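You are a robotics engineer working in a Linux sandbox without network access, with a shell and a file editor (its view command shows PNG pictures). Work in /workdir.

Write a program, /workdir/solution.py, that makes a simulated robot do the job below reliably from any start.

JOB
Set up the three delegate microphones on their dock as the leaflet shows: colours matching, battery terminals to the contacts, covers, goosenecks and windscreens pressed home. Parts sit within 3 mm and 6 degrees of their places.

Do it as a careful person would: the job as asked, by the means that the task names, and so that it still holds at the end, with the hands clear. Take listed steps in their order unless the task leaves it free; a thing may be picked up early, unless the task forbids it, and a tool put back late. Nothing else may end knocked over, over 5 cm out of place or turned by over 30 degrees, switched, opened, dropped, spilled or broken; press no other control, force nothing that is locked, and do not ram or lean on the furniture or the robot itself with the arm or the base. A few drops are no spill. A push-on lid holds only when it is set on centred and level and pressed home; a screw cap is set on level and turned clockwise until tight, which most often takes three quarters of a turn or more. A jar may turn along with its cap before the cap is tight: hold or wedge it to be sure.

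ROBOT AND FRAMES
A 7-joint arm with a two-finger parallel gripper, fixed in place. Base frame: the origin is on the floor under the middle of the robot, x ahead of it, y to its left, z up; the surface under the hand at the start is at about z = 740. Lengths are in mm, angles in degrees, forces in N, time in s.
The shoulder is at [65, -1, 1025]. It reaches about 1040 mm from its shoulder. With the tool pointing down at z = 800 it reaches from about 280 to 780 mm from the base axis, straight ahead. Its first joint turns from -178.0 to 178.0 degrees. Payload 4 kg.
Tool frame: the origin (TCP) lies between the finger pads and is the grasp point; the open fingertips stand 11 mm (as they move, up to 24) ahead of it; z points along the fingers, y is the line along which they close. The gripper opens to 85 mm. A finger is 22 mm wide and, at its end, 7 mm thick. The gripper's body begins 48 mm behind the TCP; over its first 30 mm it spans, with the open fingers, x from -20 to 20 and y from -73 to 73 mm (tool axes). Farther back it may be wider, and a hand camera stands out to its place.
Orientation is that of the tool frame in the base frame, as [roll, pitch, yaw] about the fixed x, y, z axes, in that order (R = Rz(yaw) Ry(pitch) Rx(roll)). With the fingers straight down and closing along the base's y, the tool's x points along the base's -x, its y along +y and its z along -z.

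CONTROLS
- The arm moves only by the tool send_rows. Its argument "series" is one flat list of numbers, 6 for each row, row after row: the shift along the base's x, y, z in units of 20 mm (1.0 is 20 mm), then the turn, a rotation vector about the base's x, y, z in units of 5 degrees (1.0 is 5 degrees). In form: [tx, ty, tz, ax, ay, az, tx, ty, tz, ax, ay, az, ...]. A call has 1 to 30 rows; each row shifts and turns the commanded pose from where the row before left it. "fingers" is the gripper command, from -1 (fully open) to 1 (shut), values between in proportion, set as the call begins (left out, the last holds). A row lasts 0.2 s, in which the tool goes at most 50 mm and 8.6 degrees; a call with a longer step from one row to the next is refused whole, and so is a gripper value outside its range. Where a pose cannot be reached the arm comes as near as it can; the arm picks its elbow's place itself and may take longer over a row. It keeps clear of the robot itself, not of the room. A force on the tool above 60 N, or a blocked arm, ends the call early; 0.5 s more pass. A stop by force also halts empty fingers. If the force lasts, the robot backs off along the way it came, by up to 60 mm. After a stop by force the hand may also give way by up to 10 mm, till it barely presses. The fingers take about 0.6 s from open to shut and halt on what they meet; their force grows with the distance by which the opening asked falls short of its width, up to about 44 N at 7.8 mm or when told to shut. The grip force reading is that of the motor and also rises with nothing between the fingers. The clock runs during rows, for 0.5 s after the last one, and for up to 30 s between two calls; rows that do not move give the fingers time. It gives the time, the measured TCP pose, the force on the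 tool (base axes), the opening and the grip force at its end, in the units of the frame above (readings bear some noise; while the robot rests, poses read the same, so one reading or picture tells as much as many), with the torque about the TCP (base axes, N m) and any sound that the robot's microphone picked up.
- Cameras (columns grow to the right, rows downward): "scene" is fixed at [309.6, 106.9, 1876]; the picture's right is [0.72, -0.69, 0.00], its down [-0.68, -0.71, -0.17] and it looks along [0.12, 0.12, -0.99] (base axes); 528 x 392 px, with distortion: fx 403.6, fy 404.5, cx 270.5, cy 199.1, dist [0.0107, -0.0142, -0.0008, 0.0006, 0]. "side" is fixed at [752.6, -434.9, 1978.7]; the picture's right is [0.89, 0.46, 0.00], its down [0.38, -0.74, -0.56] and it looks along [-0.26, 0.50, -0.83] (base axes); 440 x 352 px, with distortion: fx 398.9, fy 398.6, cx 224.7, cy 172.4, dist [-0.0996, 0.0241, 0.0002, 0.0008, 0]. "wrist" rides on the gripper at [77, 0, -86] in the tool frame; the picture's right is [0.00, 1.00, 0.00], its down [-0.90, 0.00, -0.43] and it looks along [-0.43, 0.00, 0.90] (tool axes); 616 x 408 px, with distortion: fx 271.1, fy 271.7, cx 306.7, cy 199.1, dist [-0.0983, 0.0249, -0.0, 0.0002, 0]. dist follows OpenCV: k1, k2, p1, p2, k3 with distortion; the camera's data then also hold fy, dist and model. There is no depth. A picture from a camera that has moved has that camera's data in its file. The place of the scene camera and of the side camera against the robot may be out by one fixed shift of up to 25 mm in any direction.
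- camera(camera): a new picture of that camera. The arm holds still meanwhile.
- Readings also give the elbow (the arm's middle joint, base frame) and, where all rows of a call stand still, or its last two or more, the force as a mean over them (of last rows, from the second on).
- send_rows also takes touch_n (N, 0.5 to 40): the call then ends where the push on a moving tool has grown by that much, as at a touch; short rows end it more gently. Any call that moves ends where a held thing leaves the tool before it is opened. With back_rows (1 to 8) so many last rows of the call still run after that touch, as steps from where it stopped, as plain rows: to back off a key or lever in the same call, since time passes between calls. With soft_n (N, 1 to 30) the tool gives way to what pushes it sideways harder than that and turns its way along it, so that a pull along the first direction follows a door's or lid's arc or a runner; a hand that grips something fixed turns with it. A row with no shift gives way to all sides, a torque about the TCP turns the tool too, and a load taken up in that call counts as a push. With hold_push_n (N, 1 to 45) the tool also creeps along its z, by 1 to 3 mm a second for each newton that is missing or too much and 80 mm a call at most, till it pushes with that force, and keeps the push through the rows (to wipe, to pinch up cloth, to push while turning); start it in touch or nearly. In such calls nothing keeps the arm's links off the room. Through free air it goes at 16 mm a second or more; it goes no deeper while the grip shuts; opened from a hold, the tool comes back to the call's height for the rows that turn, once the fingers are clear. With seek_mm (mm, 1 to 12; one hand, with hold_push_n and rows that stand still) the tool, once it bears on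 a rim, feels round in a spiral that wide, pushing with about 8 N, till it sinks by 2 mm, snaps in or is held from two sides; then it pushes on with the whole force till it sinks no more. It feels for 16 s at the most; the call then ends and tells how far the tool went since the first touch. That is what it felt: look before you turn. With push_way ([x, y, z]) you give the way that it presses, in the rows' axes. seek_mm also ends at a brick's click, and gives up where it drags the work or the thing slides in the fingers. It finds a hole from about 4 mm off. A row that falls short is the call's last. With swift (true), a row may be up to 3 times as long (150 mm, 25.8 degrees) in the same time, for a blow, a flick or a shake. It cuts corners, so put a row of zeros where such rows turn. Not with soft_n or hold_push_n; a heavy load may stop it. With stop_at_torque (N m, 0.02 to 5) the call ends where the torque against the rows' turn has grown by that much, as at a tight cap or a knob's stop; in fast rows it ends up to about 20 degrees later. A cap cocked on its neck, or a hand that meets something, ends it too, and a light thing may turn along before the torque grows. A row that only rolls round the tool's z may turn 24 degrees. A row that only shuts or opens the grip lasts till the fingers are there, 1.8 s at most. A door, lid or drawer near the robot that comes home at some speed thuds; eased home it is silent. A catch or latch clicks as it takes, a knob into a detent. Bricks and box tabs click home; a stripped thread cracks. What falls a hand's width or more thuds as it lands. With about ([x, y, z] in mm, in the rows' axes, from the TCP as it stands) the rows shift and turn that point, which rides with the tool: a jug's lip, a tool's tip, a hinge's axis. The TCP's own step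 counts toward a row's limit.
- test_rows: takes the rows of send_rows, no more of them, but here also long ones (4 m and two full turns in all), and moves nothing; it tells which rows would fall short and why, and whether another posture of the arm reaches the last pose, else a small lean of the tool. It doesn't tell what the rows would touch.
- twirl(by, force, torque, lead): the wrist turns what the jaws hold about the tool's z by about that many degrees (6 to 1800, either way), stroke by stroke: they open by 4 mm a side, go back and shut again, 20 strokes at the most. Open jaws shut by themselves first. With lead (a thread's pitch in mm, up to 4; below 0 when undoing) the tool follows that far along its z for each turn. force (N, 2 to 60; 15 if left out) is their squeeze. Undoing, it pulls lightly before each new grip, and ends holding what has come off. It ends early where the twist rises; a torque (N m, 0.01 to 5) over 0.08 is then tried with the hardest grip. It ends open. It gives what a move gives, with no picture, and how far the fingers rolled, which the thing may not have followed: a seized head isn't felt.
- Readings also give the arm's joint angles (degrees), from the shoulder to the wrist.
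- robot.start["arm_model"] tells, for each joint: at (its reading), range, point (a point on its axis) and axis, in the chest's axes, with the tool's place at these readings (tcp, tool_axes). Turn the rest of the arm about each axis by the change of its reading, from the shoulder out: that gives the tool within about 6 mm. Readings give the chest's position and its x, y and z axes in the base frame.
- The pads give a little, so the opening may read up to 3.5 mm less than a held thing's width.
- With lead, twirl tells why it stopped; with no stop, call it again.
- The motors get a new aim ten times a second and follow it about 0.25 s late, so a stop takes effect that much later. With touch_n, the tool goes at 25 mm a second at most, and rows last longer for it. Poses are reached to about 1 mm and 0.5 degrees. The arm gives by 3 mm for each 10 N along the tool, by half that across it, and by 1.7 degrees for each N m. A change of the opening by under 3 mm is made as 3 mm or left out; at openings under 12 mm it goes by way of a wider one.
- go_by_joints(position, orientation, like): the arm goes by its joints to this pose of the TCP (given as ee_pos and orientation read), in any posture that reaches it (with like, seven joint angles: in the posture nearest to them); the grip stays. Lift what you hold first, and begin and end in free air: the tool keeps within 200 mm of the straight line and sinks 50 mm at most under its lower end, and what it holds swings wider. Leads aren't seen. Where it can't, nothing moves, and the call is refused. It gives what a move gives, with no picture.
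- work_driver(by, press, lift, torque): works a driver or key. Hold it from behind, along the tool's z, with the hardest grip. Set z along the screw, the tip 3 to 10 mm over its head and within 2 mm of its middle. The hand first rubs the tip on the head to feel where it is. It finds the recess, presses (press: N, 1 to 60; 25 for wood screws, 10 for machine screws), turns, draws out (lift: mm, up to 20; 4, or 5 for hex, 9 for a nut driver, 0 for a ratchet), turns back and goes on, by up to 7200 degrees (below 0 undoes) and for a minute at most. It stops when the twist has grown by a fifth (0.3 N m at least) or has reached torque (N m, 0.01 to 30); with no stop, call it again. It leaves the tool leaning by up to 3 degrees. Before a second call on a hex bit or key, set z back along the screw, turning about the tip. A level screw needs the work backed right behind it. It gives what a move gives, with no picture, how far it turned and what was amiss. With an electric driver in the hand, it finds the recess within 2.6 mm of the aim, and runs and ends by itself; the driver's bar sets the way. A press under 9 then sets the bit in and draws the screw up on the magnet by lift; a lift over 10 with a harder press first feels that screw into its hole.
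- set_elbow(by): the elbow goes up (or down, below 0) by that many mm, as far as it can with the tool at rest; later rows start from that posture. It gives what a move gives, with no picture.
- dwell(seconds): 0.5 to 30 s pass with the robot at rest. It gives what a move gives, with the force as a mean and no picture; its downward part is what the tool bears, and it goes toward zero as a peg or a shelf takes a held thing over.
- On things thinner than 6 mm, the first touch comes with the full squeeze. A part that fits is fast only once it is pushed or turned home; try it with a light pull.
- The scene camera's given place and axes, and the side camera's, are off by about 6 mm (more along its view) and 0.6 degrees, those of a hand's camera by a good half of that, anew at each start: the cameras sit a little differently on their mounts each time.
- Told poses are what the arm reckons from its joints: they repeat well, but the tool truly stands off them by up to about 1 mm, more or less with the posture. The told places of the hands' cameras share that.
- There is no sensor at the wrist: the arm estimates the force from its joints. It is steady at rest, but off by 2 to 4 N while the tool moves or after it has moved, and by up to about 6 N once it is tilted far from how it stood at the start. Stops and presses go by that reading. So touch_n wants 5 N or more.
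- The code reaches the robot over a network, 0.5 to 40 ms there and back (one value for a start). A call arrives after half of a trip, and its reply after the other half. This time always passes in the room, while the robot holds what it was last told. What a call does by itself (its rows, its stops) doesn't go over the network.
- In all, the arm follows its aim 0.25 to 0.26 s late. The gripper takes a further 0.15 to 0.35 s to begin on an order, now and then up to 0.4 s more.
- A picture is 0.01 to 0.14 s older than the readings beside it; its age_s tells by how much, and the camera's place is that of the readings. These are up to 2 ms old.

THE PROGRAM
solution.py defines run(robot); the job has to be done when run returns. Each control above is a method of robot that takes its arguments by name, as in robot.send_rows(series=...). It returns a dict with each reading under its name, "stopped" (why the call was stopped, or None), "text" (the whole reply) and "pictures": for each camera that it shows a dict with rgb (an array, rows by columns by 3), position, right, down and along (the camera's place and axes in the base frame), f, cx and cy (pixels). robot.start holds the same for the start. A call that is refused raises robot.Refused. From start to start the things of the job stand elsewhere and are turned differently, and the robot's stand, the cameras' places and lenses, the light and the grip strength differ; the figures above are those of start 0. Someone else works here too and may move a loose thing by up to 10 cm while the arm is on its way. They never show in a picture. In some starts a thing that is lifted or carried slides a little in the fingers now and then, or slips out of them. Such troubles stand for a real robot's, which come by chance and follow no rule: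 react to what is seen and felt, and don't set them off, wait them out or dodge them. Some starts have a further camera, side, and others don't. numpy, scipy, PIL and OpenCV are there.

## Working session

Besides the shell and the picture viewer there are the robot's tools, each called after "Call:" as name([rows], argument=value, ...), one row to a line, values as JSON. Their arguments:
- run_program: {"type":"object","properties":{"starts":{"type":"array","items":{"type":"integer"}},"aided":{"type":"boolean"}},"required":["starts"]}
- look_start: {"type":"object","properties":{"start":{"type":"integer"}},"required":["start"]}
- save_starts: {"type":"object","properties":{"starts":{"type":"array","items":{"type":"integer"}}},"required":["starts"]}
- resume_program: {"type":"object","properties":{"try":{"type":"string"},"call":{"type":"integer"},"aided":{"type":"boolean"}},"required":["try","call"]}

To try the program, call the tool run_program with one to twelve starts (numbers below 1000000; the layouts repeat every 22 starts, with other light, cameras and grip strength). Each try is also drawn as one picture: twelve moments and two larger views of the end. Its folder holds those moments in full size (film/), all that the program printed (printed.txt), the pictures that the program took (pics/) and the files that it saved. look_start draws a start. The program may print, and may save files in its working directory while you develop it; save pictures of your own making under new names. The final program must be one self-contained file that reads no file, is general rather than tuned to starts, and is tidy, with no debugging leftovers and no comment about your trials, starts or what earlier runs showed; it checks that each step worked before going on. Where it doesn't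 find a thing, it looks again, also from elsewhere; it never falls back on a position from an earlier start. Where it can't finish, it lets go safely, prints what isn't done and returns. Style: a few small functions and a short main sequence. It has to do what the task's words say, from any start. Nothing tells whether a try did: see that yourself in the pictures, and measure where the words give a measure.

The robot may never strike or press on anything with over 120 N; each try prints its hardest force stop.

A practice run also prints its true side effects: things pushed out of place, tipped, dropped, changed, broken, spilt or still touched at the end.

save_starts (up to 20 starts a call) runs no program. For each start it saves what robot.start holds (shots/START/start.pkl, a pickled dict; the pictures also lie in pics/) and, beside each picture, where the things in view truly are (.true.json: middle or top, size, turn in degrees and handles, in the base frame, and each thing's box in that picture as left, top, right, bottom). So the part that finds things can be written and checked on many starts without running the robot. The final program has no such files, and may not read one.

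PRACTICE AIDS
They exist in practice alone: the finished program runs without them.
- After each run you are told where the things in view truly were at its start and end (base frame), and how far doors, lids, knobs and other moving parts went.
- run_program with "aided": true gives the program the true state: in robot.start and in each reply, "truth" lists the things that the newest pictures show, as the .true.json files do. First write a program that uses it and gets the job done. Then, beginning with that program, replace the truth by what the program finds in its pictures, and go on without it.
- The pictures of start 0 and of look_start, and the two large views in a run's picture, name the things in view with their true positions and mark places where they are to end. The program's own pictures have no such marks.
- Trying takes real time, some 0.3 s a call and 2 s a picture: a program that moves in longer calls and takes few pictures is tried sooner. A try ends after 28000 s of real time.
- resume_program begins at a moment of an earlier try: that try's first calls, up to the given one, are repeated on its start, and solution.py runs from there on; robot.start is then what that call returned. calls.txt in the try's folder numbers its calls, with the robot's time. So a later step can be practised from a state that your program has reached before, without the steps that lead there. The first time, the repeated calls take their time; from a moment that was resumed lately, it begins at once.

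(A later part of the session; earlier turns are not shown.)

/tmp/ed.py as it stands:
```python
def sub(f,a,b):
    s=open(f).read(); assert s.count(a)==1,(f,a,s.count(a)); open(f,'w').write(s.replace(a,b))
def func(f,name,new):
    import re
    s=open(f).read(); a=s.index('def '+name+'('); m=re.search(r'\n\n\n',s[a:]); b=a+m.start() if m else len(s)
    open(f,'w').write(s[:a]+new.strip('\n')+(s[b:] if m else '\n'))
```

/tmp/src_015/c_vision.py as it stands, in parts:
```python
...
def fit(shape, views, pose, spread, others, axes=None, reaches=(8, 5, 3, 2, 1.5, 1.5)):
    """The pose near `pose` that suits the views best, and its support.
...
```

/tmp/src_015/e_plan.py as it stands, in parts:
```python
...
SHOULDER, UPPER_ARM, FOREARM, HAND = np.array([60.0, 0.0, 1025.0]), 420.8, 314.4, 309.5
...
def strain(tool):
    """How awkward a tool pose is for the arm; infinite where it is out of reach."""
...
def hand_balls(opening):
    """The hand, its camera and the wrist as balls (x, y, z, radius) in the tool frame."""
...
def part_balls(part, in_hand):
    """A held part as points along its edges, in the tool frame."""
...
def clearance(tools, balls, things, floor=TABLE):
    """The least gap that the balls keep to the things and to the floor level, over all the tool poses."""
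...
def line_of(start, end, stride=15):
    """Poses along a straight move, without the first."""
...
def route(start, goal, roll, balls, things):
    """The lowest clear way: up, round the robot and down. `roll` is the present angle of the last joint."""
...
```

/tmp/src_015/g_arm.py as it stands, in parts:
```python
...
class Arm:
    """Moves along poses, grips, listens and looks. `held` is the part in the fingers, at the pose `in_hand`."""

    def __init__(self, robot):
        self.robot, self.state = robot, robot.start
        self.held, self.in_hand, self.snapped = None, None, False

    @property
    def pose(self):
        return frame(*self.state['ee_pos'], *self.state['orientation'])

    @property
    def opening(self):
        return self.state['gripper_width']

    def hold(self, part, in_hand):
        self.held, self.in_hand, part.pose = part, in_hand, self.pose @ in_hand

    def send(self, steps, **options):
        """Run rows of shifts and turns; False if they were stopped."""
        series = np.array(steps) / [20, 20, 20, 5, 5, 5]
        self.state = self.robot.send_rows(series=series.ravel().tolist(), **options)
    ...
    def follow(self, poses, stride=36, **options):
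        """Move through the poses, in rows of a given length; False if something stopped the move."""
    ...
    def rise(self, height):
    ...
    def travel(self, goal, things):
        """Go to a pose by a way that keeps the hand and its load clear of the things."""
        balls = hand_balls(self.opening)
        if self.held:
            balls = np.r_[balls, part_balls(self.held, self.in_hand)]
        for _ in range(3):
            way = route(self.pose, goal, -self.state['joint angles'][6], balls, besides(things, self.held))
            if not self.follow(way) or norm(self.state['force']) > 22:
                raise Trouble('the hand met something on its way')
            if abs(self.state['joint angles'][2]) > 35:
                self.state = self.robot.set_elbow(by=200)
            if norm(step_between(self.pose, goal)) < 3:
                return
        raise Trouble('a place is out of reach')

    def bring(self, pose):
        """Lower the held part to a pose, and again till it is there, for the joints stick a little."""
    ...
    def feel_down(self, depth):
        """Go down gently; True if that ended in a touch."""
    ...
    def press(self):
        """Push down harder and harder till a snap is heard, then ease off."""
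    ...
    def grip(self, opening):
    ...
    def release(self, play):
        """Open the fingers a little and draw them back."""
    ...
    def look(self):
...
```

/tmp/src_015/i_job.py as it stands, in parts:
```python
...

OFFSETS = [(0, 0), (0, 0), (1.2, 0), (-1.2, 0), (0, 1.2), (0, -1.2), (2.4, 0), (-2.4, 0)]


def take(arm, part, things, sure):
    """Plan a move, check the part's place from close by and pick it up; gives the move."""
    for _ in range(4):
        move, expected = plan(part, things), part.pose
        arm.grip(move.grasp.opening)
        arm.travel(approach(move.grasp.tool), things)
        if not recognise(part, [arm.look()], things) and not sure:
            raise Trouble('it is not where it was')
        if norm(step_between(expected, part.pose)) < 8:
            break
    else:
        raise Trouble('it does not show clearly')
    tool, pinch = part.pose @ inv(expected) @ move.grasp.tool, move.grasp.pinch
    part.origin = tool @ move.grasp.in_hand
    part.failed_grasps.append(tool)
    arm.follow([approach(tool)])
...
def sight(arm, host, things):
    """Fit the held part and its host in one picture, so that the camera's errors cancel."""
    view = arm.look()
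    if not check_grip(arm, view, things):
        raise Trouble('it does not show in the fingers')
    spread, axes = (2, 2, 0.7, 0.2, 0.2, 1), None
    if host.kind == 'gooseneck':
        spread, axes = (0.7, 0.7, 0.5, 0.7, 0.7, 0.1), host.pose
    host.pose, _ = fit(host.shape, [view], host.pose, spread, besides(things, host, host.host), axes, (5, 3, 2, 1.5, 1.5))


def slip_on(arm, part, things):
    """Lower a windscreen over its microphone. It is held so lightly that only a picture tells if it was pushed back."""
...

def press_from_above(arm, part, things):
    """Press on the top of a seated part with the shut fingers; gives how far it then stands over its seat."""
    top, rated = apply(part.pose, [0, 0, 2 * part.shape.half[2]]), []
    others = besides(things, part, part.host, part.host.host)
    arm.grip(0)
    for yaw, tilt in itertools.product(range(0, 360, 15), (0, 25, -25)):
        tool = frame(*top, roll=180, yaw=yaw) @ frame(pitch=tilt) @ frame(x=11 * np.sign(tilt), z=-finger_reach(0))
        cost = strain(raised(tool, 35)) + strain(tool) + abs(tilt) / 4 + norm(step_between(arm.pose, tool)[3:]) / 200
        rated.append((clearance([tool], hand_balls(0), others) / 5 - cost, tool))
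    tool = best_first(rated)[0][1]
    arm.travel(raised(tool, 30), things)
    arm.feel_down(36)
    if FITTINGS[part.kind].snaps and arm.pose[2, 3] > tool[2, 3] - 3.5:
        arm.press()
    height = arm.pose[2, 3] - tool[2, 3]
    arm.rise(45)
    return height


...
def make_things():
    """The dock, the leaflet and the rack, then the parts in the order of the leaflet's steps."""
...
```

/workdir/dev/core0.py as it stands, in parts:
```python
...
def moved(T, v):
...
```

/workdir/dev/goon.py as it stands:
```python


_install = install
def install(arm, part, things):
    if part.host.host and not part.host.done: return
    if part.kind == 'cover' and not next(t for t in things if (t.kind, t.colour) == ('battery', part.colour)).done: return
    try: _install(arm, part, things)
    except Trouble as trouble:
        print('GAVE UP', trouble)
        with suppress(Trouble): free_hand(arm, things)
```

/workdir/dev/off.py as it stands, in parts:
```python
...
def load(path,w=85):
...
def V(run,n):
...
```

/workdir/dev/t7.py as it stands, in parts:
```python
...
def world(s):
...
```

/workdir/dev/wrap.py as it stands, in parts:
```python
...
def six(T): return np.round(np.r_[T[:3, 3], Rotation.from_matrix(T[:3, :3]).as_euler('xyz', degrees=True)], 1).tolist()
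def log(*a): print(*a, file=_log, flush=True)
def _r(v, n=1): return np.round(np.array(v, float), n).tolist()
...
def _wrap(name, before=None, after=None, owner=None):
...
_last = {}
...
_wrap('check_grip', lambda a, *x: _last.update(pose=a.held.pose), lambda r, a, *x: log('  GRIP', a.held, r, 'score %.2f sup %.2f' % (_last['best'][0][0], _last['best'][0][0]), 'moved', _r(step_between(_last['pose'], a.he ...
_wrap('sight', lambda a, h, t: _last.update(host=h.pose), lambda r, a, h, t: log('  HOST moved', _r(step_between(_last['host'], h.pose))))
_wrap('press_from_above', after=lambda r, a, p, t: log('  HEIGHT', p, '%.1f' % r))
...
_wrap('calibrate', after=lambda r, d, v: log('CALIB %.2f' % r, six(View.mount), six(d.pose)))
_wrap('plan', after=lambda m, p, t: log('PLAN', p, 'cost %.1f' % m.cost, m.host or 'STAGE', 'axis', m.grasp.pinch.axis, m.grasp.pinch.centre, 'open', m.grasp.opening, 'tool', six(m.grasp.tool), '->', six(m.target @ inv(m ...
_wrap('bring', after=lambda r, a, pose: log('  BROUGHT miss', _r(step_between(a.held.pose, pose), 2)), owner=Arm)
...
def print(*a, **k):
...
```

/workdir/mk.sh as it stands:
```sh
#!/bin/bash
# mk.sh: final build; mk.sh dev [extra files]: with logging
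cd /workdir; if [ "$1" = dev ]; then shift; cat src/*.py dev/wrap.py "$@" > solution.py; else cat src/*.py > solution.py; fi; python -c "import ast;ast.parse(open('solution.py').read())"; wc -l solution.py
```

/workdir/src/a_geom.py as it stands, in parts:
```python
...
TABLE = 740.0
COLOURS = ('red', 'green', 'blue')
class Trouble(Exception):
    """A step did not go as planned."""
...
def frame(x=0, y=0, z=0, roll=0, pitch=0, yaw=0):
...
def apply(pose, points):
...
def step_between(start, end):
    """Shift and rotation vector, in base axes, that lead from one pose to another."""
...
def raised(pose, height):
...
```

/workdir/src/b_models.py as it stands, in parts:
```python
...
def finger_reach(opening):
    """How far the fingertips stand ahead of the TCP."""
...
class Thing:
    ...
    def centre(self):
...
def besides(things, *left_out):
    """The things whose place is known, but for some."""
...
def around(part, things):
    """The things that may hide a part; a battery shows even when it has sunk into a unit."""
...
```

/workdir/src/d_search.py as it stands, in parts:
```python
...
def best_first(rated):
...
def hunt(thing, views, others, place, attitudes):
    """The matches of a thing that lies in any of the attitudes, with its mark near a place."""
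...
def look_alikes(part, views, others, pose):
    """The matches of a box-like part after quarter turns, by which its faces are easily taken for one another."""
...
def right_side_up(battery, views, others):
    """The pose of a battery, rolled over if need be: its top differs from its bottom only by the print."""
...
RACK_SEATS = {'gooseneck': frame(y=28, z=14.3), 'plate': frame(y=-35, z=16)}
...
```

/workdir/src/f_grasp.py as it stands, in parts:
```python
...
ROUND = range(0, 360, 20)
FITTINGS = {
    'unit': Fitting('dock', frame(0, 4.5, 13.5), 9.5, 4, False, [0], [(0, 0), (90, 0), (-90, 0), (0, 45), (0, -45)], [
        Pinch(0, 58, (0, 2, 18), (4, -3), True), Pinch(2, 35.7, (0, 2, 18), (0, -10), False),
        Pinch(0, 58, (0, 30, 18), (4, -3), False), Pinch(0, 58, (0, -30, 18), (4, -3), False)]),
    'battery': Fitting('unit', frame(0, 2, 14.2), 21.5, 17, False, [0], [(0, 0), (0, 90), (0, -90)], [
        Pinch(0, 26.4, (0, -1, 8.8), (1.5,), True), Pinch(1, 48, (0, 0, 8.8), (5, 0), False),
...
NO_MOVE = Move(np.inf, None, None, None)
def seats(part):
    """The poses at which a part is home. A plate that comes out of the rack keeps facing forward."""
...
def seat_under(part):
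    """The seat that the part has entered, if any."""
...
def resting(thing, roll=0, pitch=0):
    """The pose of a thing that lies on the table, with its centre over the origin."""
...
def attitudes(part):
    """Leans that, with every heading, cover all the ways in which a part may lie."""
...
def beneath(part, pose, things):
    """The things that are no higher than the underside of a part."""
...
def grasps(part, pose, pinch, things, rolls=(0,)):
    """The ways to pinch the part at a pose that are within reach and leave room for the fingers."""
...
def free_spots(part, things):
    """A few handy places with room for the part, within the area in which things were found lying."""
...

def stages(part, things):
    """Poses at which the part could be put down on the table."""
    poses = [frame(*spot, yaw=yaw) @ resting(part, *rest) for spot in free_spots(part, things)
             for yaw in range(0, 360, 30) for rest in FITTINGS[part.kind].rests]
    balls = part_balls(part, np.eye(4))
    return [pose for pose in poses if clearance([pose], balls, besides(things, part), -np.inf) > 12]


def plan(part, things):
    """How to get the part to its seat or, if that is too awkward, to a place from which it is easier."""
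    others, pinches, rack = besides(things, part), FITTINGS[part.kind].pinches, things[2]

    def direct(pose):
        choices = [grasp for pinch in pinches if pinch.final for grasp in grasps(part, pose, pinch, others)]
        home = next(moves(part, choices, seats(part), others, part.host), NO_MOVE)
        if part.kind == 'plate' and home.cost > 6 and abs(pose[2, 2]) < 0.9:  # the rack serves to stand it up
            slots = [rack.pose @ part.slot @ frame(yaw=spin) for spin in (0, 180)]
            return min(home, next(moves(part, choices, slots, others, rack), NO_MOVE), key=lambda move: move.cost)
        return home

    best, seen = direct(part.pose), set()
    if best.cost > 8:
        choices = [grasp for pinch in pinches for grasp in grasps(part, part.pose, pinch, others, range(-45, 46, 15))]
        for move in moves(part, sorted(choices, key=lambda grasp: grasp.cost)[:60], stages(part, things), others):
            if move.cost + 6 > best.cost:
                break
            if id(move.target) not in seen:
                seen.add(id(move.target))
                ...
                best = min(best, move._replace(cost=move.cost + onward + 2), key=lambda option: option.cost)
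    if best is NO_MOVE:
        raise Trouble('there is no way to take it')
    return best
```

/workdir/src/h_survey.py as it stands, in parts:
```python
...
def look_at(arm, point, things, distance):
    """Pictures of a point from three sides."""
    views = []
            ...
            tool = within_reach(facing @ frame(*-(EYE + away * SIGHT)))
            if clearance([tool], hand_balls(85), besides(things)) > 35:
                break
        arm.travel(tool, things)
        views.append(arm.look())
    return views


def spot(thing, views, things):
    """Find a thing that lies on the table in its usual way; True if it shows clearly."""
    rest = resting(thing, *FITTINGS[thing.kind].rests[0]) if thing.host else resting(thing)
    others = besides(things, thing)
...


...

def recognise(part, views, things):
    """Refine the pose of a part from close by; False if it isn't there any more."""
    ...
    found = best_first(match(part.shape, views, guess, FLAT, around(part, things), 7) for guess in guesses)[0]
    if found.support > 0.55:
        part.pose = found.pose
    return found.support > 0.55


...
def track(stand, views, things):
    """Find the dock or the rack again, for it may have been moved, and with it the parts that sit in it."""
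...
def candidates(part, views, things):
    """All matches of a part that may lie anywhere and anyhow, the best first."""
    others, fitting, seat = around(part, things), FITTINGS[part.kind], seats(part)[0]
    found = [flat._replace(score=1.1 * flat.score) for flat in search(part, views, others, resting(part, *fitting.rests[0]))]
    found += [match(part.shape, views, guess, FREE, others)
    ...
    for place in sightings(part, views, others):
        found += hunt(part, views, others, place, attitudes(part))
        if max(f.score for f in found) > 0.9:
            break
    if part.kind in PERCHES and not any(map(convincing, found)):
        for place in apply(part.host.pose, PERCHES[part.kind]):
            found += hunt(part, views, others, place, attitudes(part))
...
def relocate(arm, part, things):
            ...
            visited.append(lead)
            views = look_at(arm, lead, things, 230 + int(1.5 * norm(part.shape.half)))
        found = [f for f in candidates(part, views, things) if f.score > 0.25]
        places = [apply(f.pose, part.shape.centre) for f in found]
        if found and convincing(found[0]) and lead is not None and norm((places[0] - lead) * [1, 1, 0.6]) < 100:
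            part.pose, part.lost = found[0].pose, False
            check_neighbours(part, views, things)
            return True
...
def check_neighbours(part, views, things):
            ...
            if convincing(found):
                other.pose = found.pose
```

```bash
cd /workdir; cat > /tmp/e5.py <<'E'
exec(open('/tmp/ed.py').read())
f='src/g_arm.py'
sub(f,"""    def hold(self, part, in_hand):""",'''    @property
    def balls(self):
        """The hand with its load."""
        balls = hand_balls(self.opening)
        return np.r_[balls, part_balls(self.held, self.in_hand)] if self.held else balls

    def hold(self, part, in_hand):''')
sub(f,"""        balls = hand_balls(self.opening)
        if self.held:
            balls = np.r_[balls, part_balls(self.held, self.in_hand)]
        for _ in range(3):
            way = route(self.pose, goal, -self.state['joint angles'][6], balls, besides(things, self.held))
            if not self.follow(way) or norm(self.state['force']) > 22:
                raise Trouble('the hand met something on its way')
""","""        for _ in range(3):
            way = route(self.pose, goal, -self.state['joint angles'][6], self.balls, besides(things, self.held))
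            if not self.follow(way) or norm(self.state['force']) > (22 if norm(step_between(self.pose, goal)) < 3 else 11):
                raise Trouble('the hand met something on its way')
""")
f='src/h_survey.py'
sub(f,"""            if clearance([tool], hand_balls(85), besides(things)) > 35:
                break
        arm.travel(tool, things)
        views.append(arm.look())
""","""            if clearance([tool], arm.balls, besides(things, arm.held)) > 35:
                break
        arm.travel(tool, things)
        views.append(arm.look())
        if arm.held:
            views[-1].hand += [planes @ inv(arm.in_hand) for planes in arm.held.shape.solids]
""")
sub(f,"""    if found.support > 0.55:
        part.pose = found.pose
""","""    if found.support > 0.55:
        settle(part, found.pose, views, things)
""")
sub(f,"def recognise(part",'''def settle(part, pose, views, things):
    """Take it that a part is at a pose."""
    part.pose, part.lost = pose, False
    if part.kind == 'battery':
        part.pose = right_side_up(part, views, around(part, things))


def recognise(part''')
sub(f,"""            found += hunt(part, views, others, place, attitudes(part))
    return best_first(found)""","""            found += hunt(part, views, others, place, attitudes(part))
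    best = best_first(found)[0]
    if fitting.spins is not ROUND and 0.3 < best.score < 1:
        found += look_alikes(part, views, others, best.pose)
    return best_first(found)""")
sub(f,"""            views = look_at(arm, lead, things, 230 + int(1.5 * norm(part.shape.half)))
""","""            views = look_at(arm, lead, things, 230 + int(1.5 * norm(part.shape.half)))
            for stand in (things[0], things[2]):
                if norm((stand.centre - lead)[:2]) < 150:
                    track(stand, views, things)
""")
sub(f,"            part.pose, part.lost = found[0].pose, False\n","            settle(part, found[0].pose, views, things)\n")
sub(f,"                other.pose = found.pose","                settle(other, found.pose, views, things)")
f='src/i_job.py'
sub(f,"OFFSETS = [(0, 0), (0, 0), (1.2, 0), (-1.2, 0), (0, 1.2), (0, -1.2), (2.4, 0), (-2.4, 0)]\n\n\n","")
sub(f,'''so that the camera's errors cancel."""''','''so that the camera's errors cancel; False if the host isn't there."""''')
sub(f,"""    host.pose, _ = fit(host.shape, [view], host.pose, spread, besides(things, host, host.host), axes, (5, 3, 2, 1.5, 1.5))
""","""    pose, support = fit(host.shape, [view], host.pose, spread, besides(things, host, host.host), axes, (5, 3, 2, 1.5, 1.5))
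    if support > 0.42:
        host.pose = pose
    return support > 0.42
""")
func(f,'insert','''
def hover(arm, move, things):
    """Carry the held part to just over its seat, and go after the seat if that has been moved; gives the seat."""
    host, local, sink = move.host, inv(move.host.pose) @ move.target, FITTINGS[arm.held.kind].sink
    arm.travel(raised(move.target, sink + 20) @ inv(arm.in_hand), things)
    if not sight(arm, host, things):
        stand = host if host.kind == 'rack' else things[0]
        track(stand, look_at(arm, stand.centre, things, 320), things)
        arm.travel(raised(host.pose @ local, sink + 20) @ inv(arm.in_hand), things)
        sight(arm, host, things)
    return local


def aside(count):
    """Where to try for the count-th time: twice in the middle, then ever farther out, as seeds stand in a sunflower."""
    return frame(*apply(frame(yaw=137.5 * count), [1.15 * np.sqrt(max(0, count - 1)), 0, 0]))


def insert(arm, part, move, things):
    """Carry the part to its seat and lower it in, trying a little to each side if it lands on the rim."""
    fitting, host, local = FITTINGS[part.kind], move.host, hover(arm, move, things)
    for count in [part.insertions % 6] if part.kind == 'windscreen' else range(10):
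        arm.follow([raised(host.pose @ local, fitting.sink + 6) @ inv(arm.in_hand)], stride=8)
        sight(arm, host, things)
        seat = host.pose @ local
        arm.bring(raised(seat @ aside(count), fitting.sink + 3))
        part.insertions += 1
        if part.kind == 'windscreen':
            slip_on(arm, part, things)
        else:
            arm.feel_down(part.pose[2, 3] - seat[2, 3] + 3)
        if part.pose[2, 3] - seat[2, 3] < fitting.entered:
            if not fitting.snaps or part.kind == 'windscreen' or arm.press():
                arm.release(5 if part.kind == 'battery' else 11)
                part.pose = seat
                return
        arm.rise(seat[2, 3] + fitting.sink + 5 - part.pose[2, 3])
    raise Trouble('it does not go in')
''')
sub(f,"has been moved; gives the seat.","has been moved.\n\n    Gives the seat in the frame of the host.\n    ")
E
python /tmp/e5.py; cat > dev/t10.py <<'E'
# random awkward resting places: is there a plan?
exec(open('dev/t7.py').read().split("if __name__")[0])
rng=np.random.default_rng(int(sys.argv[1]))
REST={'unit':[(0,0),(0,90),(0,180)],'battery':[(0,0),(0,90),(0,180),(90,0)],'cover':[(0,0),(0,155),(158,0)],'gooseneck':[(0,90)],'windscreen':[(0,90),(0,0)],'plate':[(90,0)]}
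for it in range(int(sys.argv[2])):
    s=rng.integers(22); k=rng.choice(list(REST),p=[.1,.18,.18,.18,.18,.18]); T=world(s); things=list(T.values()); part=T[k,rng.choice(COLOURS)]; t0=time.time()
    for o in things:
        if o is part: break
        if o.host: o.pose=seats(o)[0]; o.done=True
    part.origin=part.pose; rest=REST[k][rng.integers(len(REST[k]))]; others=besides(things,part); balls=part_balls(part,np.eye(4)); balls[:,3]=0
    for _ in range(3000):
        where=rng.choice(['table','dock','rack'],p=[.45,.4,.15]); base=things[2] if where=='rack' or where=='table' and rng.random()<.3 else things[0]
        h={'table':0,'dock':23,'rack':30}[where]; xy=apply(base.pose,rng.uniform(-1,1,3)*(base.shape.half+(50 if where=='table' else -5)))[:2]
        pose=frame(*xy,h,yaw=six(base.pose)[5]+90*rng.integers(4)+rng.normal(0,12))@resting(part,*rest)
        c=clearance([pose],balls,[o for o in others if o is not base or where=='table'],-np.inf)
        if 0<c<6: break
    else: continue
    part.pose=pose; line=f'{s} {part} {rest} {where} {six(inv(base.pose)@pose@frame(*part.shape.centre))[[0,1,5]].round()} r{norm(part.centre[:2]-SHOULDER[:2]):.0f}'
    try: m=plan(part,things); line+=' ok %.0f'%m.cost
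    except Trouble as e: line+=' NOWAY'; pickle.dump([(t.kind,t.colour,t.pose,t.done,t.found_at,t.slot,t is part) for t in things],open(f'/tmp/noway{sys.argv[1]}_{it}.pkl','wb'))
    print(line,'t%.0f'%(time.time()-t0),flush=True)
E
export OMP_NUM_THREADS=1 OPENBLAS_NUM_THREADS=1; (timeout 540 python dev/t10.py 1 70 > /tmp/t10a.txt 2>&1 & timeout 540 python dev/t10.py 2 70 > /tmp/t10b.txt 2>&1; wait); cat /tmp/t10[ab].txt | grep -c ok; cat /tmp/t10[ab].txt | grep -v ' ok'
```

```text
118
12 cover (red) (158, 0) table [-167.   64.  128.] r593 NOWAY t1
20 windscreen (green) (0, 0) table [148.  96.  -1.] r730 NOWAY t2
8 cover (green) (0, 155) table [ 61. 120. 170.] r673 NOWAY t0
7 windscreen (red) (0, 90) table [-37. 111.  49.] r625 NOWAY t2
13 battery (green) (0, 180) rack [93. -5.  4.] r817 NOWAY t0
18 windscreen (green) (0, 0) dock [-46.  26.  87.] r463 NOWAY t3
15 gooseneck (red) (0, 90) table [ -37.   73. -153.] r735 NOWAY t3
6 cover (red) (0, 155) table [-104.   81.  106.] r699 NOWAY t0
19 cover (green) (0, 0) table [-114.  -49.  -16.] r485 NOWAY t1
11 cover (blue) (158, 0) table [ 38.  95. 169.] r638 NOWAY t0
4 battery (green) (0, 180) rack [ 24. -38. 100.] r648 NOWAY t1
1 cover (green) (158, 0) rack [  8.  20. 172.] r707 NOWAY t0
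17 unit (red) (0, 90) rack [  97.   54. -150.] r732 NOWAY t0
21 battery (blue) (90, 0) rack [ 45. -23. 176.] r708 NOWAY t1
4 cover (blue) (0, 155) rack [ 35. -21. -86.] r668 NOWAY t0
9 battery (red) (0, 180) rack [ 24.  28. 170.] r701 NOWAY t1
21 cover (blue) (0, 155) rack [-24. -10.  -4.] r690 NOWAY t0
5 plate (blue) (90, 0) table [ 179.   74. -172.] r688 NOWAY t1
1 battery (blue) (0, 90) rack [39. 46. -7.] r745 NOWAY t0
4 battery (green) (0, 180) table [-96.  77. -88.] r724 NOWAY t1
3 unit (green) (0, 90) rack [  86.   33. -163.] r757 NOWAY t0
9 cover (green) (158, 0) table [163. 109. -96.] r693 NOWAY t0
```

```bash
cd /workdir; cat > /tmp/e6.py <<'E'
exec(open('/tmp/ed.py').read())
f='src/f_grasp.py'
sub(f,"""    if best is NO_MOVE:
        raise Trouble('there is no way to take it')
    return best
""",'''    return best


def touches(point, things):
    """Poses at which the shut fingers bear on a point from above, each with a rating, the best first."""
    rated = []
    for yaw, tilt in itertools.product(range(0, 360, 15), (0, 25, -25)):
        tool = frame(*point, roll=180, yaw=yaw) @ frame(pitch=tilt) @ frame(x=11 * np.sign(tilt), z=-finger_reach(0))
        cost = strain(raised(tool, 35)) + strain(tool) + abs(tilt) / 4
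        rated.append((clearance([tool], hand_balls(0), things) / 5 - cost, tool))
    return best_first(rated)


def plan_drag(part, things):
    """Where to bear on a part that the fingers can't get round, and the shift that drags it into the open."""
    others, body, fingers = besides(things, part), part_balls(part, np.eye(4)), hand_balls(0)
    walls = besides(others, *beneath(part, part.pose, others))
    tight = min(0, clearance([part.pose], body, walls, -np.inf)) - 3
    tools = touches([*part.centre[:2], apply(part.pose, part.shape.corners)[:, 2].max()], others)
    for length in (20, 45, 90, 160):
        shifts = [frame(*apply(frame(yaw=way), [length, 0, 0])) for way in np.arange(0, 360, 7.5)]
        rated = [(clearance([shift @ part.pose], body, walls, -np.inf), shift) for shift in shifts
                 if clearance(line_of(part.pose, shift @ part.pose, 8), body, walls, -np.inf) > tight]
        for _, shift in best_first(rated)[:10]:
            clear = (tool for rating, tool in tools if rating + strain(shift @ tool) < np.inf and rating > -np.inf
                     and clearance([raised(tool, 30), tool] + line_of(tool, shift @ tool), fingers, walls) > 1)
            if (tool := next(clear, None)) is not None and any(
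                    any(grasps(part, shift @ part.pose, pinch, others)) for pinch in FITTINGS[part.kind].pinches):
                return tool, shift
    raise Trouble('there is no way to take it')
''')
sub(f,"if rating + strain(shift @ tool) < np.inf and rating > -np.inf","if rating - strain(shift @ tool) > -np.inf")
f='src/i_job.py'
sub(f,"""        move, expected = plan(part, things), part.pose
""","""        move, expected = plan(part, things), part.pose
        if move is NO_MOVE:
            drag(arm, part, things)
            raise Trouble('it had to be dragged into the open')
""")
sub(f,"def take(arm",'''def drag(arm, part, things):
    tool, shift = plan_drag(part, things)
    arm.grip(0)
    arm.travel(raised(tool, 30), things)
    if arm.feel_down(38):
        arm.follow([shift @ arm.pose], stride=4, touch_n=20)
        part.pose = shift @ part.pose
    arm.rise(45)


def take(arm''')
func(f,'press_from_above','''
def press_from_above(arm, part, things):
    """Press on the top of a seated part with the shut fingers; gives how far it then stands over its seat."""
    rated = touches(apply(part.pose, [0, 0, 2 * part.shape.half[2]]), besides(things, part, part.host, part.host.host))
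    tool = best_first((rating - norm(step_between(arm.pose, tool)[3:]) / 200, tool) for rating, tool in rated)[0][1]
    arm.grip(0)
    arm.travel(raised(tool, 30), things)
    arm.feel_down(36)
    if FITTINGS[part.kind].snaps and arm.pose[2, 3] > tool[2, 3] - 3.5:
        arm.press()
    height = arm.pose[2, 3] - tool[2, 3]
    arm.rise(45)
    return height
''')
E
python /tmp/e6.py; cat > dev/t11.py <<'E'
exec(open('dev/off.py').read())
for f in sorted(glob.glob('/tmp/noway*.pkl')):
    things=make_things()
    for t,(k,c,p,d,fa,sl,me) in zip(things,pickle.load(open(f,'rb'))):
        t.pose,t.done,t.found_at,t.slot=p,d,fa,sl
        if me: part=t
    part.origin=part.pose; t0=time.time(); near=min((things[0],things[2]),key=lambda s:norm(s.centre-part.centre))
    line=f'{f[10:-4]} {part} {near} {apply(inv(near.pose),part.centre).round()}'
    try:
        tool,shift=plan_drag(part,things); part.pose=shift@part.pose; line+=f' drag {norm(shift[:3,3]):.0f} then {plan(part,things).cost:.0f}'
    except Trouble as e: line+=' NONE'
    print(line,'t%.0f'%(time.time()-t0),flush=True)
E
export OMP_NUM_THREADS=1 OPENBLAS_NUM_THREADS=1; timeout 560 python dev/t11.py
```

```text
1_15 windscreen (green) dock [148.  96.  18.] drag 20 then 4 t1
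1_16 cover (green) dock [ 61. 120.   8.] drag 20 then inf t1
1_38 windscreen (red) dock [-37. 111.  13.] drag 20 then 18 t4
1_41 battery (green) rack [93. -5. 39.] drag 20 then inf t1
1_47 windscreen (green) dock [-46.  26.  42.] drag 20 then 5 t3
1_48 gooseneck (red) rack [-37.  73.   9.] NONE t1
1_49 cover (red) rack [-104.   81.    8.] drag 20 then inf t1
1_61 cover (green) rack [-114.  -49.    7.] drag 20 then 6 t0
1_66 cover (blue) rack [38. 95. 12.] drag 20 then inf t1
1_8 cover (red) dock [-167.   64.   12.] drag 20 then 22 t1
2_10 cover (green) rack [ 8. 20. 42.] NONE t0
2_13 unit (red) rack [97. 54. 59.] NONE t1
2_23 battery (blue) rack [ 45. -23.  52.] drag 20 then inf t1
2_27 cover (blue) rack [ 35. -21.  38.] drag 20 then inf t0
2_32 battery (red) rack [24. 27. 39.] NONE t1
2_35 cover (blue) rack [-24. -10.  38.] drag 20 then inf t1
2_36 plate (blue) dock [179.  74.   2.] drag 20 then 9 t4
2_39 battery (blue) rack [39. 46. 43.] NONE t1
2_4 battery (green) rack [ 24. -38.  39.] NONE t2
2_45 battery (green) rack [-96.  77.   9.] drag 20 then inf t1
2_49 unit (green) rack [86. 33. 59.] NONE t1
2_51 cover (green) rack [-124.   94.   12.] NONE t3
```

```bash
cd /workdir; cat > /tmp/e7.py <<'E'
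exec(open('/tmp/ed.py').read())
f='src/f_grasp.py'
func(f,'resting','''
def resting(thing, attitude=np.eye(4)):
    """The pose of a thing that lies on the table in some attitude, with its centre over the origin."""
    x, y, _ = apply(attitude, thing.shape.centre)
    return frame(-x, -y, TABLE - apply(attitude, thing.shape.corners)[:, 2].min()) @ attitude


def rests(part):
    return [resting(part, frame(roll=roll, pitch=pitch)) for roll, pitch in FITTINGS[part.kind].rests]
''')
func(f,'stages','''
def stages(part, things):
    """Poses at which the part could be put down on the table; one that has fallen over may also stay so."""
    fallen = part.pose[2, 2] < 0.5 and FITTINGS[part.kind].spins is not ROUND
    poses = [frame(*spot, yaw=yaw) @ rest for spot in free_spots(part, things)
             for rest in rests(part) + [resting(part, part.pose)] * int(fallen) for yaw in range(0, 360, 30)]
    balls = part_balls(part, np.eye(4))
    return [pose for pose in poses if clearance([pose], balls, besides(things, part), -np.inf) > 12]
''')
f='src/h_survey.py'
sub(f,"rest = resting(thing, *FITTINGS[thing.kind].rests[0]) if thing.host","rest = rests(thing)[0] if thing.host")
sub(f,"resting(part, *fitting.rests[0])","rests(part)[0]")
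E
python /tmp/e7.py; sed -i 's/resting(part,\*rest)/resting(part,frame(roll=rest[0],pitch=rest[1]))/' dev/t9.py dev/t10.py; grep -n "resting(" src/*.py dev/t3.py dev/h*.py | grep -v def; export OMP_NUM_THREADS=1 OPENBLAS_NUM_THREADS=1; (timeout 560 python dev/t11.py > /tmp/a.txt & timeout 560 python dev/t7.py > /tmp/b.txt; wait); cat /tmp/a.txt /tmp/b.txt
```

```text
src/f_grasp.py:65:    return [resting(part, frame(roll=roll, pitch=pitch)) for roll, pitch in FITTINGS[part.kind].rests]
src/f_grasp.py:198:             for rest in rests(part) + [resting(part, part.pose)] * int(fallen) for yaw in range(0, 360, 30)]
src/h_survey.py:41:    rest = rests(thing)[0] if thing.host else resting(thing)
src/h_survey.py:106:    found = [match(whole.shape, views, stand.pose, FLAT, others)] + search(whole, views, others, resting(whole))
1_15 windscreen (green) dock [148.  96.  18.] drag 20 then 4 t1
1_16 cover (green) dock [ 61. 120.   8.] drag 20 then 41 t2
1_38 windscreen (red) dock [-37. 111.  13.] drag 20 then 18 t4
1_41 battery (green) rack [93. -5. 39.] drag 20 then 51 t2
1_47 windscreen (green) dock [-46.  26.  42.] drag 20 then 5 t2
1_48 gooseneck (red) rack [-37.  73.   9.] NONE t1
1_49 cover (red) rack [-104.   81.    8.] drag 20 then 41 t1
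1_61 cover (green) rack [-114.  -49.    7.] drag 20 then 6 t0
1_66 cover (blue) rack [38. 95. 12.] drag 20 then 40 t1
1_8 cover (red) dock [-167.   64.   12.] drag 20 then 22 t2
2_10 cover (green) rack [ 8. 20. 42.] NONE t0
2_13 unit (red) rack [97. 54. 59.] NONE t1
2_23 battery (blue) rack [ 45. -23.  52.] drag 20 then 34 t4
2_27 cover (blue) rack [ 35. -21.  38.] drag 20 then 42 t1
2_32 battery (red) rack [24. 27. 39.] NONE t1
2_35 cover (blue) rack [-24. -10.  38.] drag 20 then 41 t1
2_36 plate (blue) dock [179.  74.   2.] drag 20 then 9 t5
2_39 battery (blue) rack [39. 46. 43.] NONE t1
2_4 battery (green) rack [ 24. -38.  39.] NONE t2
2_45 battery (green) rack [-96.  77.   9.] drag 20 then 52 t2
2_49 unit (green) rack [86. 33. 59.] NONE t1
2_51 cover (green) rack [-124.   94.   12.] NONE t2
0: un ba co go wi 7[32/2]STAGE pl strain 3 t15
1: un ba co go wi pl strain 3 t12
2: un ba co go wi 6[10/100] pl strain 3 t16
3: un ba co go wi pl strain 1 t12
4: un ba co go wi pl strain 3 t11
5: un ba co go wi 7[0/90] pl strain 3 t16
6: un ba co go wi pl strain 3 t12
7: un ba co go wi 7[0/90] 6[0/90] pl strain 6 t14
8: un ba co go wi 5[0/90] pl strain 4 t13
9: un ba co go wi 10[45/0]STAGE 7[0/90] pl strain 3 t15
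10: un ba co go wi pl strain 2 t13
11: un ba co go wi 6[10/80] 6[0/90] pl strain 2 t15
12: un ba co go wi pl strain 3 t19
13: un ba co go wi pl strain 2 t10
14: un 5[20/20]STAGE ba co go wi pl strain 2 t14
15: un ba co go wi pl strain 3 t13
16: un ba co go wi 7[10/5]STAGE pl strain 2 t17
17: un ba co go wi pl strain 3 t16
18: un ba co go wi 6[10/100] pl strain 2 t16
19: un ba co go wi 7[10/100] pl strain 4 t16
20: un ba co go wi 5[0/90] pl strain 3 t13
21: un ba co go wi pl strain 3 t12
```

```bash
cd /workdir; cat > /tmp/e8.py <<'E'
exec(open('/tmp/ed.py').read())
f='dev/wrap.py'
s=open(f).read()
if "'track'" not in s:
    sub(f,"_wrap('plan', after=lambda m, p, t: log('PLAN'","_wrap('plan', after=lambda m, p, t: log('PLAN', p, 'NONE') if m is NO_MOVE else log('PLAN'")
    sub(f,"log('  HOST moved', _r(step_between(_last['host'], h.pose))))","log('  HOST', r, 'moved', _r(step_between(_last['host'], h.pose))))\n_wrap('track', lambda s, *a: _last.update(stand=s.pose), lambda r, s, *a: log('  TRACK', s, 'moved', _r(step_between(_last['stand'], s.pose))))\n_wrap('plan_drag', after=lambda r, p, t: log('  DRAG', p, six(r[0]), _r(r[1][:2, 3])))")
E
python /tmp/e8.py; grep -n "TRACK\|DRAG\|NONE" dev/wrap.py | cut -c1-120; grep -n "def track\|def hover\|def drag\|def plan_drag\|def rests\|def look_alikes\|def right_side_up\|def settle\|def aside\|def touches" src/*.py; sed -n '/^def plan(/,$p' src/f_grasp.py; python -m pyflakes --version 2>/dev/null
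```

```text
46:_wrap('track', lambda s, *a: _last.update(stand=s.pose), lambda r, s, *a: log('  TRACK', s, 'moved', _r(step_between(
47:_wrap('plan_drag', after=lambda r, p, t: log('  DRAG', p, six(r[0]), _r(r[1][:2, 3])))
52:_wrap('plan', after=lambda m, p, t: log('PLAN', p, 'NONE') if m is NO_MOVE else log('PLAN', p, 'cost %.1f' % m.cost, 
src/d_search.py:146:def look_alikes(part, views, others, pose):
src/d_search.py:153:def right_side_up(battery, views, others):
src/f_grasp.py:64:def rests(part):
src/f_grasp.py:228:def touches(point, things):
src/f_grasp.py:238:def plan_drag(part, things):
src/h_survey.py:77:def settle(part, pose, views, things):
src/h_survey.py:99:def track(stand, views, things):
src/i_job.py:5:def drag(arm, part, things):
src/i_job.py:94:def hover(arm, move, things):
src/i_job.py:109:def aside(count):
def plan(part, things):
    """How to get the part to its seat or, if that is too awkward, to a place from which it is easier."""
    others, pinches, rack = besides(things, part), FITTINGS[part.kind].pinches, things[2]

    def direct(pose):
        choices = [grasp for pinch in pinches if pinch.final for grasp in grasps(part, pose, pinch, others)]
        home = next(moves(part, choices, seats(part), others, part.host), NO_MOVE)
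        if part.kind == 'plate' and home.cost > 6 and abs(pose[2, 2]) < 0.9:  # the rack serves to stand it up
            slots = [rack.pose @ part.slot @ frame(yaw=spin) for spin in (0, 180)]
            return min(home, next(moves(part, choices, slots, others, rack), NO_MOVE), key=lambda move: move.cost)
        return home

    best, seen = direct(part.pose), set()
    if best.cost > 8:
        choices = [grasp for pinch in pinches for grasp in grasps(part, part.pose, pinch, others, range(-45, 46, 15))]
        for move in moves(part, sorted(choices, key=lambda grasp: grasp.cost)[:60], stages(part, things), others):
            if move.cost + 6 > best.cost:
                break
            if id(move.target) not in seen:
                seen.add(id(move.target))
                onward = min(direct(move.target).cost, 20 + angle(move.target[:3, 2], [0, 0, 1]) / 9)
                best = min(best, move._replace(cost=move.cost + onward + 2), key=lambda option: option.cost)
    return best


def touches(point, things):
    """Poses at which the shut fingers bear on a point from above, each with a rating, the best first."""
    rated = []
    for yaw, tilt in itertools.product(range(0, 360, 15), (0, 25, -25)):
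        tool = frame(*point, roll=180, yaw=yaw) @ frame(pitch=tilt) @ frame(x=11 * np.sign(tilt), z=-finger_reach(0))
        cost = strain(raised(tool, 35)) + strain(tool) + abs(tilt) / 4
        rated.append((clearance([tool], hand_balls(0), things) / 5 - cost, tool))
    return best_first(rated)


def plan_drag(part, things):
    """Where to bear on a part that the fingers can't get round, and the shift that drags it into the open."""
    others, body, fingers = besides(things, part), part_balls(part, np.eye(4)), hand_balls(0)
    walls = besides(others, *beneath(part, part.pose, others))
    tight = min(0, clearance([part.pose], body, walls, -np.inf)) - 3
    tools = touches([*part.centre[:2], apply(part.pose, part.shape.corners)[:, 2].max()], others)
    for length in (20, 45, 90, 160):
        shifts = [frame(*apply(frame(yaw=way), [length, 0, 0])) for way in np.arange(0, 360, 7.5)]
        rated = [(clearance([shift @ part.pose], body, walls, -np.inf), shift) for shift in shifts
                 if clearance(line_of(part.pose, shift @ part.pose, 8), body, walls, -np.inf) > tight]
        for _, shift in best_first(rated)[:10]:
            clear = (tool for rating, tool in tools if rating - strain(shift @ tool) > -np.inf
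                     and clearance([raised(tool, 30), tool] + line_of(tool, shift @ tool), fingers, walls) > 1)
            if (tool := next(clear, None)) is not None and any(
                    any(grasps(part, shift @ part.pose, pinch, others)) for pinch in FITTINGS[part.kind].pinches):
                return tool, shift
    raise Trouble('there is no way to take it')
```

```bash
cd /workdir; cat > dev/c1.py <<'E'
# candidates on logged relocation views
exec(open('dev/off.py').read())
for a in sys.argv[1:]:
    run,n,k,c=a.split(':'); vs=[V(run,int(n)+i) for i in range(3)]; v=vs[-1]; p=v.T[k,c]; t0=time.time()
    for t in v.things: t.lost=t is p; t.origin=None; t.slot=1 if t.kind in RACK_SEATS and not t.done and t is not p else None
    p.origin=p.pose
    for st in (v.things[0],v.things[2]):
        if norm((st.centre-p.centre)[:2])<150: old=st.pose; track(st,vs,v.things); print('  track',st,step_between(old,st.pose))
    f=candidates(p,vs,v.things); settle(p,f[0].pose,vs,v.things)
    print(a,['%.2f/%.2f %s'%(m.score,m.support,six(m.pose).round()) for m in f[:2]],'settled',six(p.pose).round(),'seat',seat_under(p) is not None,'%.0fs'%(time.time()-t0),flush=True)
E
export OMP_NUM_THREADS=1 OPENBLAS_NUM_THREADS=1; (timeout 500 python dev/c1.py 015_start41:209:plate:green 015_start42:162:plate:blue 015_start46:54:cover:blue 015_start43:51:cover:red 015_start43:103:cover:blue > /tmp/a.txt 2>&1 & timeout 500 python dev/c1.py 015_start45:52:cover:green 015_start44:41:battery:blue 015_start47:42:battery:blue 015_start43:42:battery:blue 015_start46:35:battery:blue > /tmp/b.txt 2>&1; wait); cat /tmp/a.txt /tmp/b.txt
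```

```text
  track rack [-17.18  11.4    0.21   0.06  -0.11  -4.3 ]
015_start41:209:plate:green ['0.91/0.83 [538. 150. 779.  -0.  69. -44.]', '0.91/0.83 [538. 150. 779.   0. -69. 136.]'] settled [538. 150. 779.  -0.  69. -44.] seat False 28s
  track rack [-1.73  0.25  0.06 -0.   -0.03 -0.59]
015_start42:162:plate:blue ['1.18/0.89 [722.  79. 778.  14. -66. -57.]', '0.92/0.70 [723.  80. 778. -17.  66. 122.]'] settled [722.  79. 778.  14. -66. -57.] seat False 12s
  track dock [ 0.4   0.3   0.21 -0.1  -0.02 -0.69]
015_start46:54:cover:blue ['0.95/0.90 [504.   5. 779. 180. -40.  90.]', '0.94/0.89 [504.   5. 779. 180. -40.  90.]'] settled [504.   5. 779. 180. -40.  90.] seat False 20s
  track dock [-0.22  1.06 -0.01  0.26 -0.12 -0.15]
015_start43:51:cover:red ['0.60/0.66 [617. 283. 786.   1.  12. -46.]', '0.60/0.66 [617. 283. 786.  -1. -12. 134.]'] settled [617. 283. 786.   1.  12. -46.] seat True 15s
  track dock [-0.47  0.47  0.18 -0.07  0.1  -0.13]
015_start43:103:cover:blue ['0.66/0.82 [486. 415. 787.   0.   9. 134.]', '0.66/0.82 [486. 415. 787.  -0.  -9. -46.]'] settled [486. 415. 787.   0.   9. 134.] seat True 37s
  track dock [ 0.23  0.18 -0.03 -0.02 -0.02 -0.32]
015_start45:52:cover:green ['0.60/0.76 [521. 280. 786.   0.  12. -49.]', '0.60/0.76 [521. 280. 786.  -0. -12. 131.]'] settled [521. 280. 786.   0.  12. -49.] seat True 26s
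  track dock [ 0.58  0.24 -0.05 -0.08  0.21  0.29]
015_start44:41:battery:blue ['0.88/0.77 [ 570.  189.  785. -179.   -2.  135.]', '0.88/0.77 [569. 189. 768.  -1.   2. -45.]'] settled [569. 189. 768.  -1.   2. -45.] seat True 18s
  track dock [-0.17 -0.24  0.32  0.07 -0.08 -0.33]
015_start47:42:battery:blue ['0.85/0.74 [ 484. -180.  786. -180.   -1.  100.]', '0.85/0.74 [ 484. -180.  769.   -0.    1.  -80.]'] settled [ 484. -180.  769.   -0.    1.  -80.] seat True 26s
015_start43:42:battery:blue ['1.13/0.90 [381. 380. 740.  -0.   0.  20.]', '1.13/0.90 [381. 380. 740.  -0.   0.  20.]'] settled [ 381.  380.  757. -180.   -0. -160.] seat False 10s
  track dock [-0.17  0.04  0.69  0.05  0.3  -0.37]
015_start46:35:battery:blue ['0.98/0.87 [ 468.   94.  808. -178.   -2.   30.]', '0.97/0.86 [ 468.   95.  790.   -2.    2. -150.]'] settled [ 468.   95.  790.   -2.    2. -150.] seat False 37s
```

```bash
cd /workdir; ./mk.sh dev dev/goon.py dev/drop.py; cp -r src /tmp/src_016
```

```text
1604 solution.py
```

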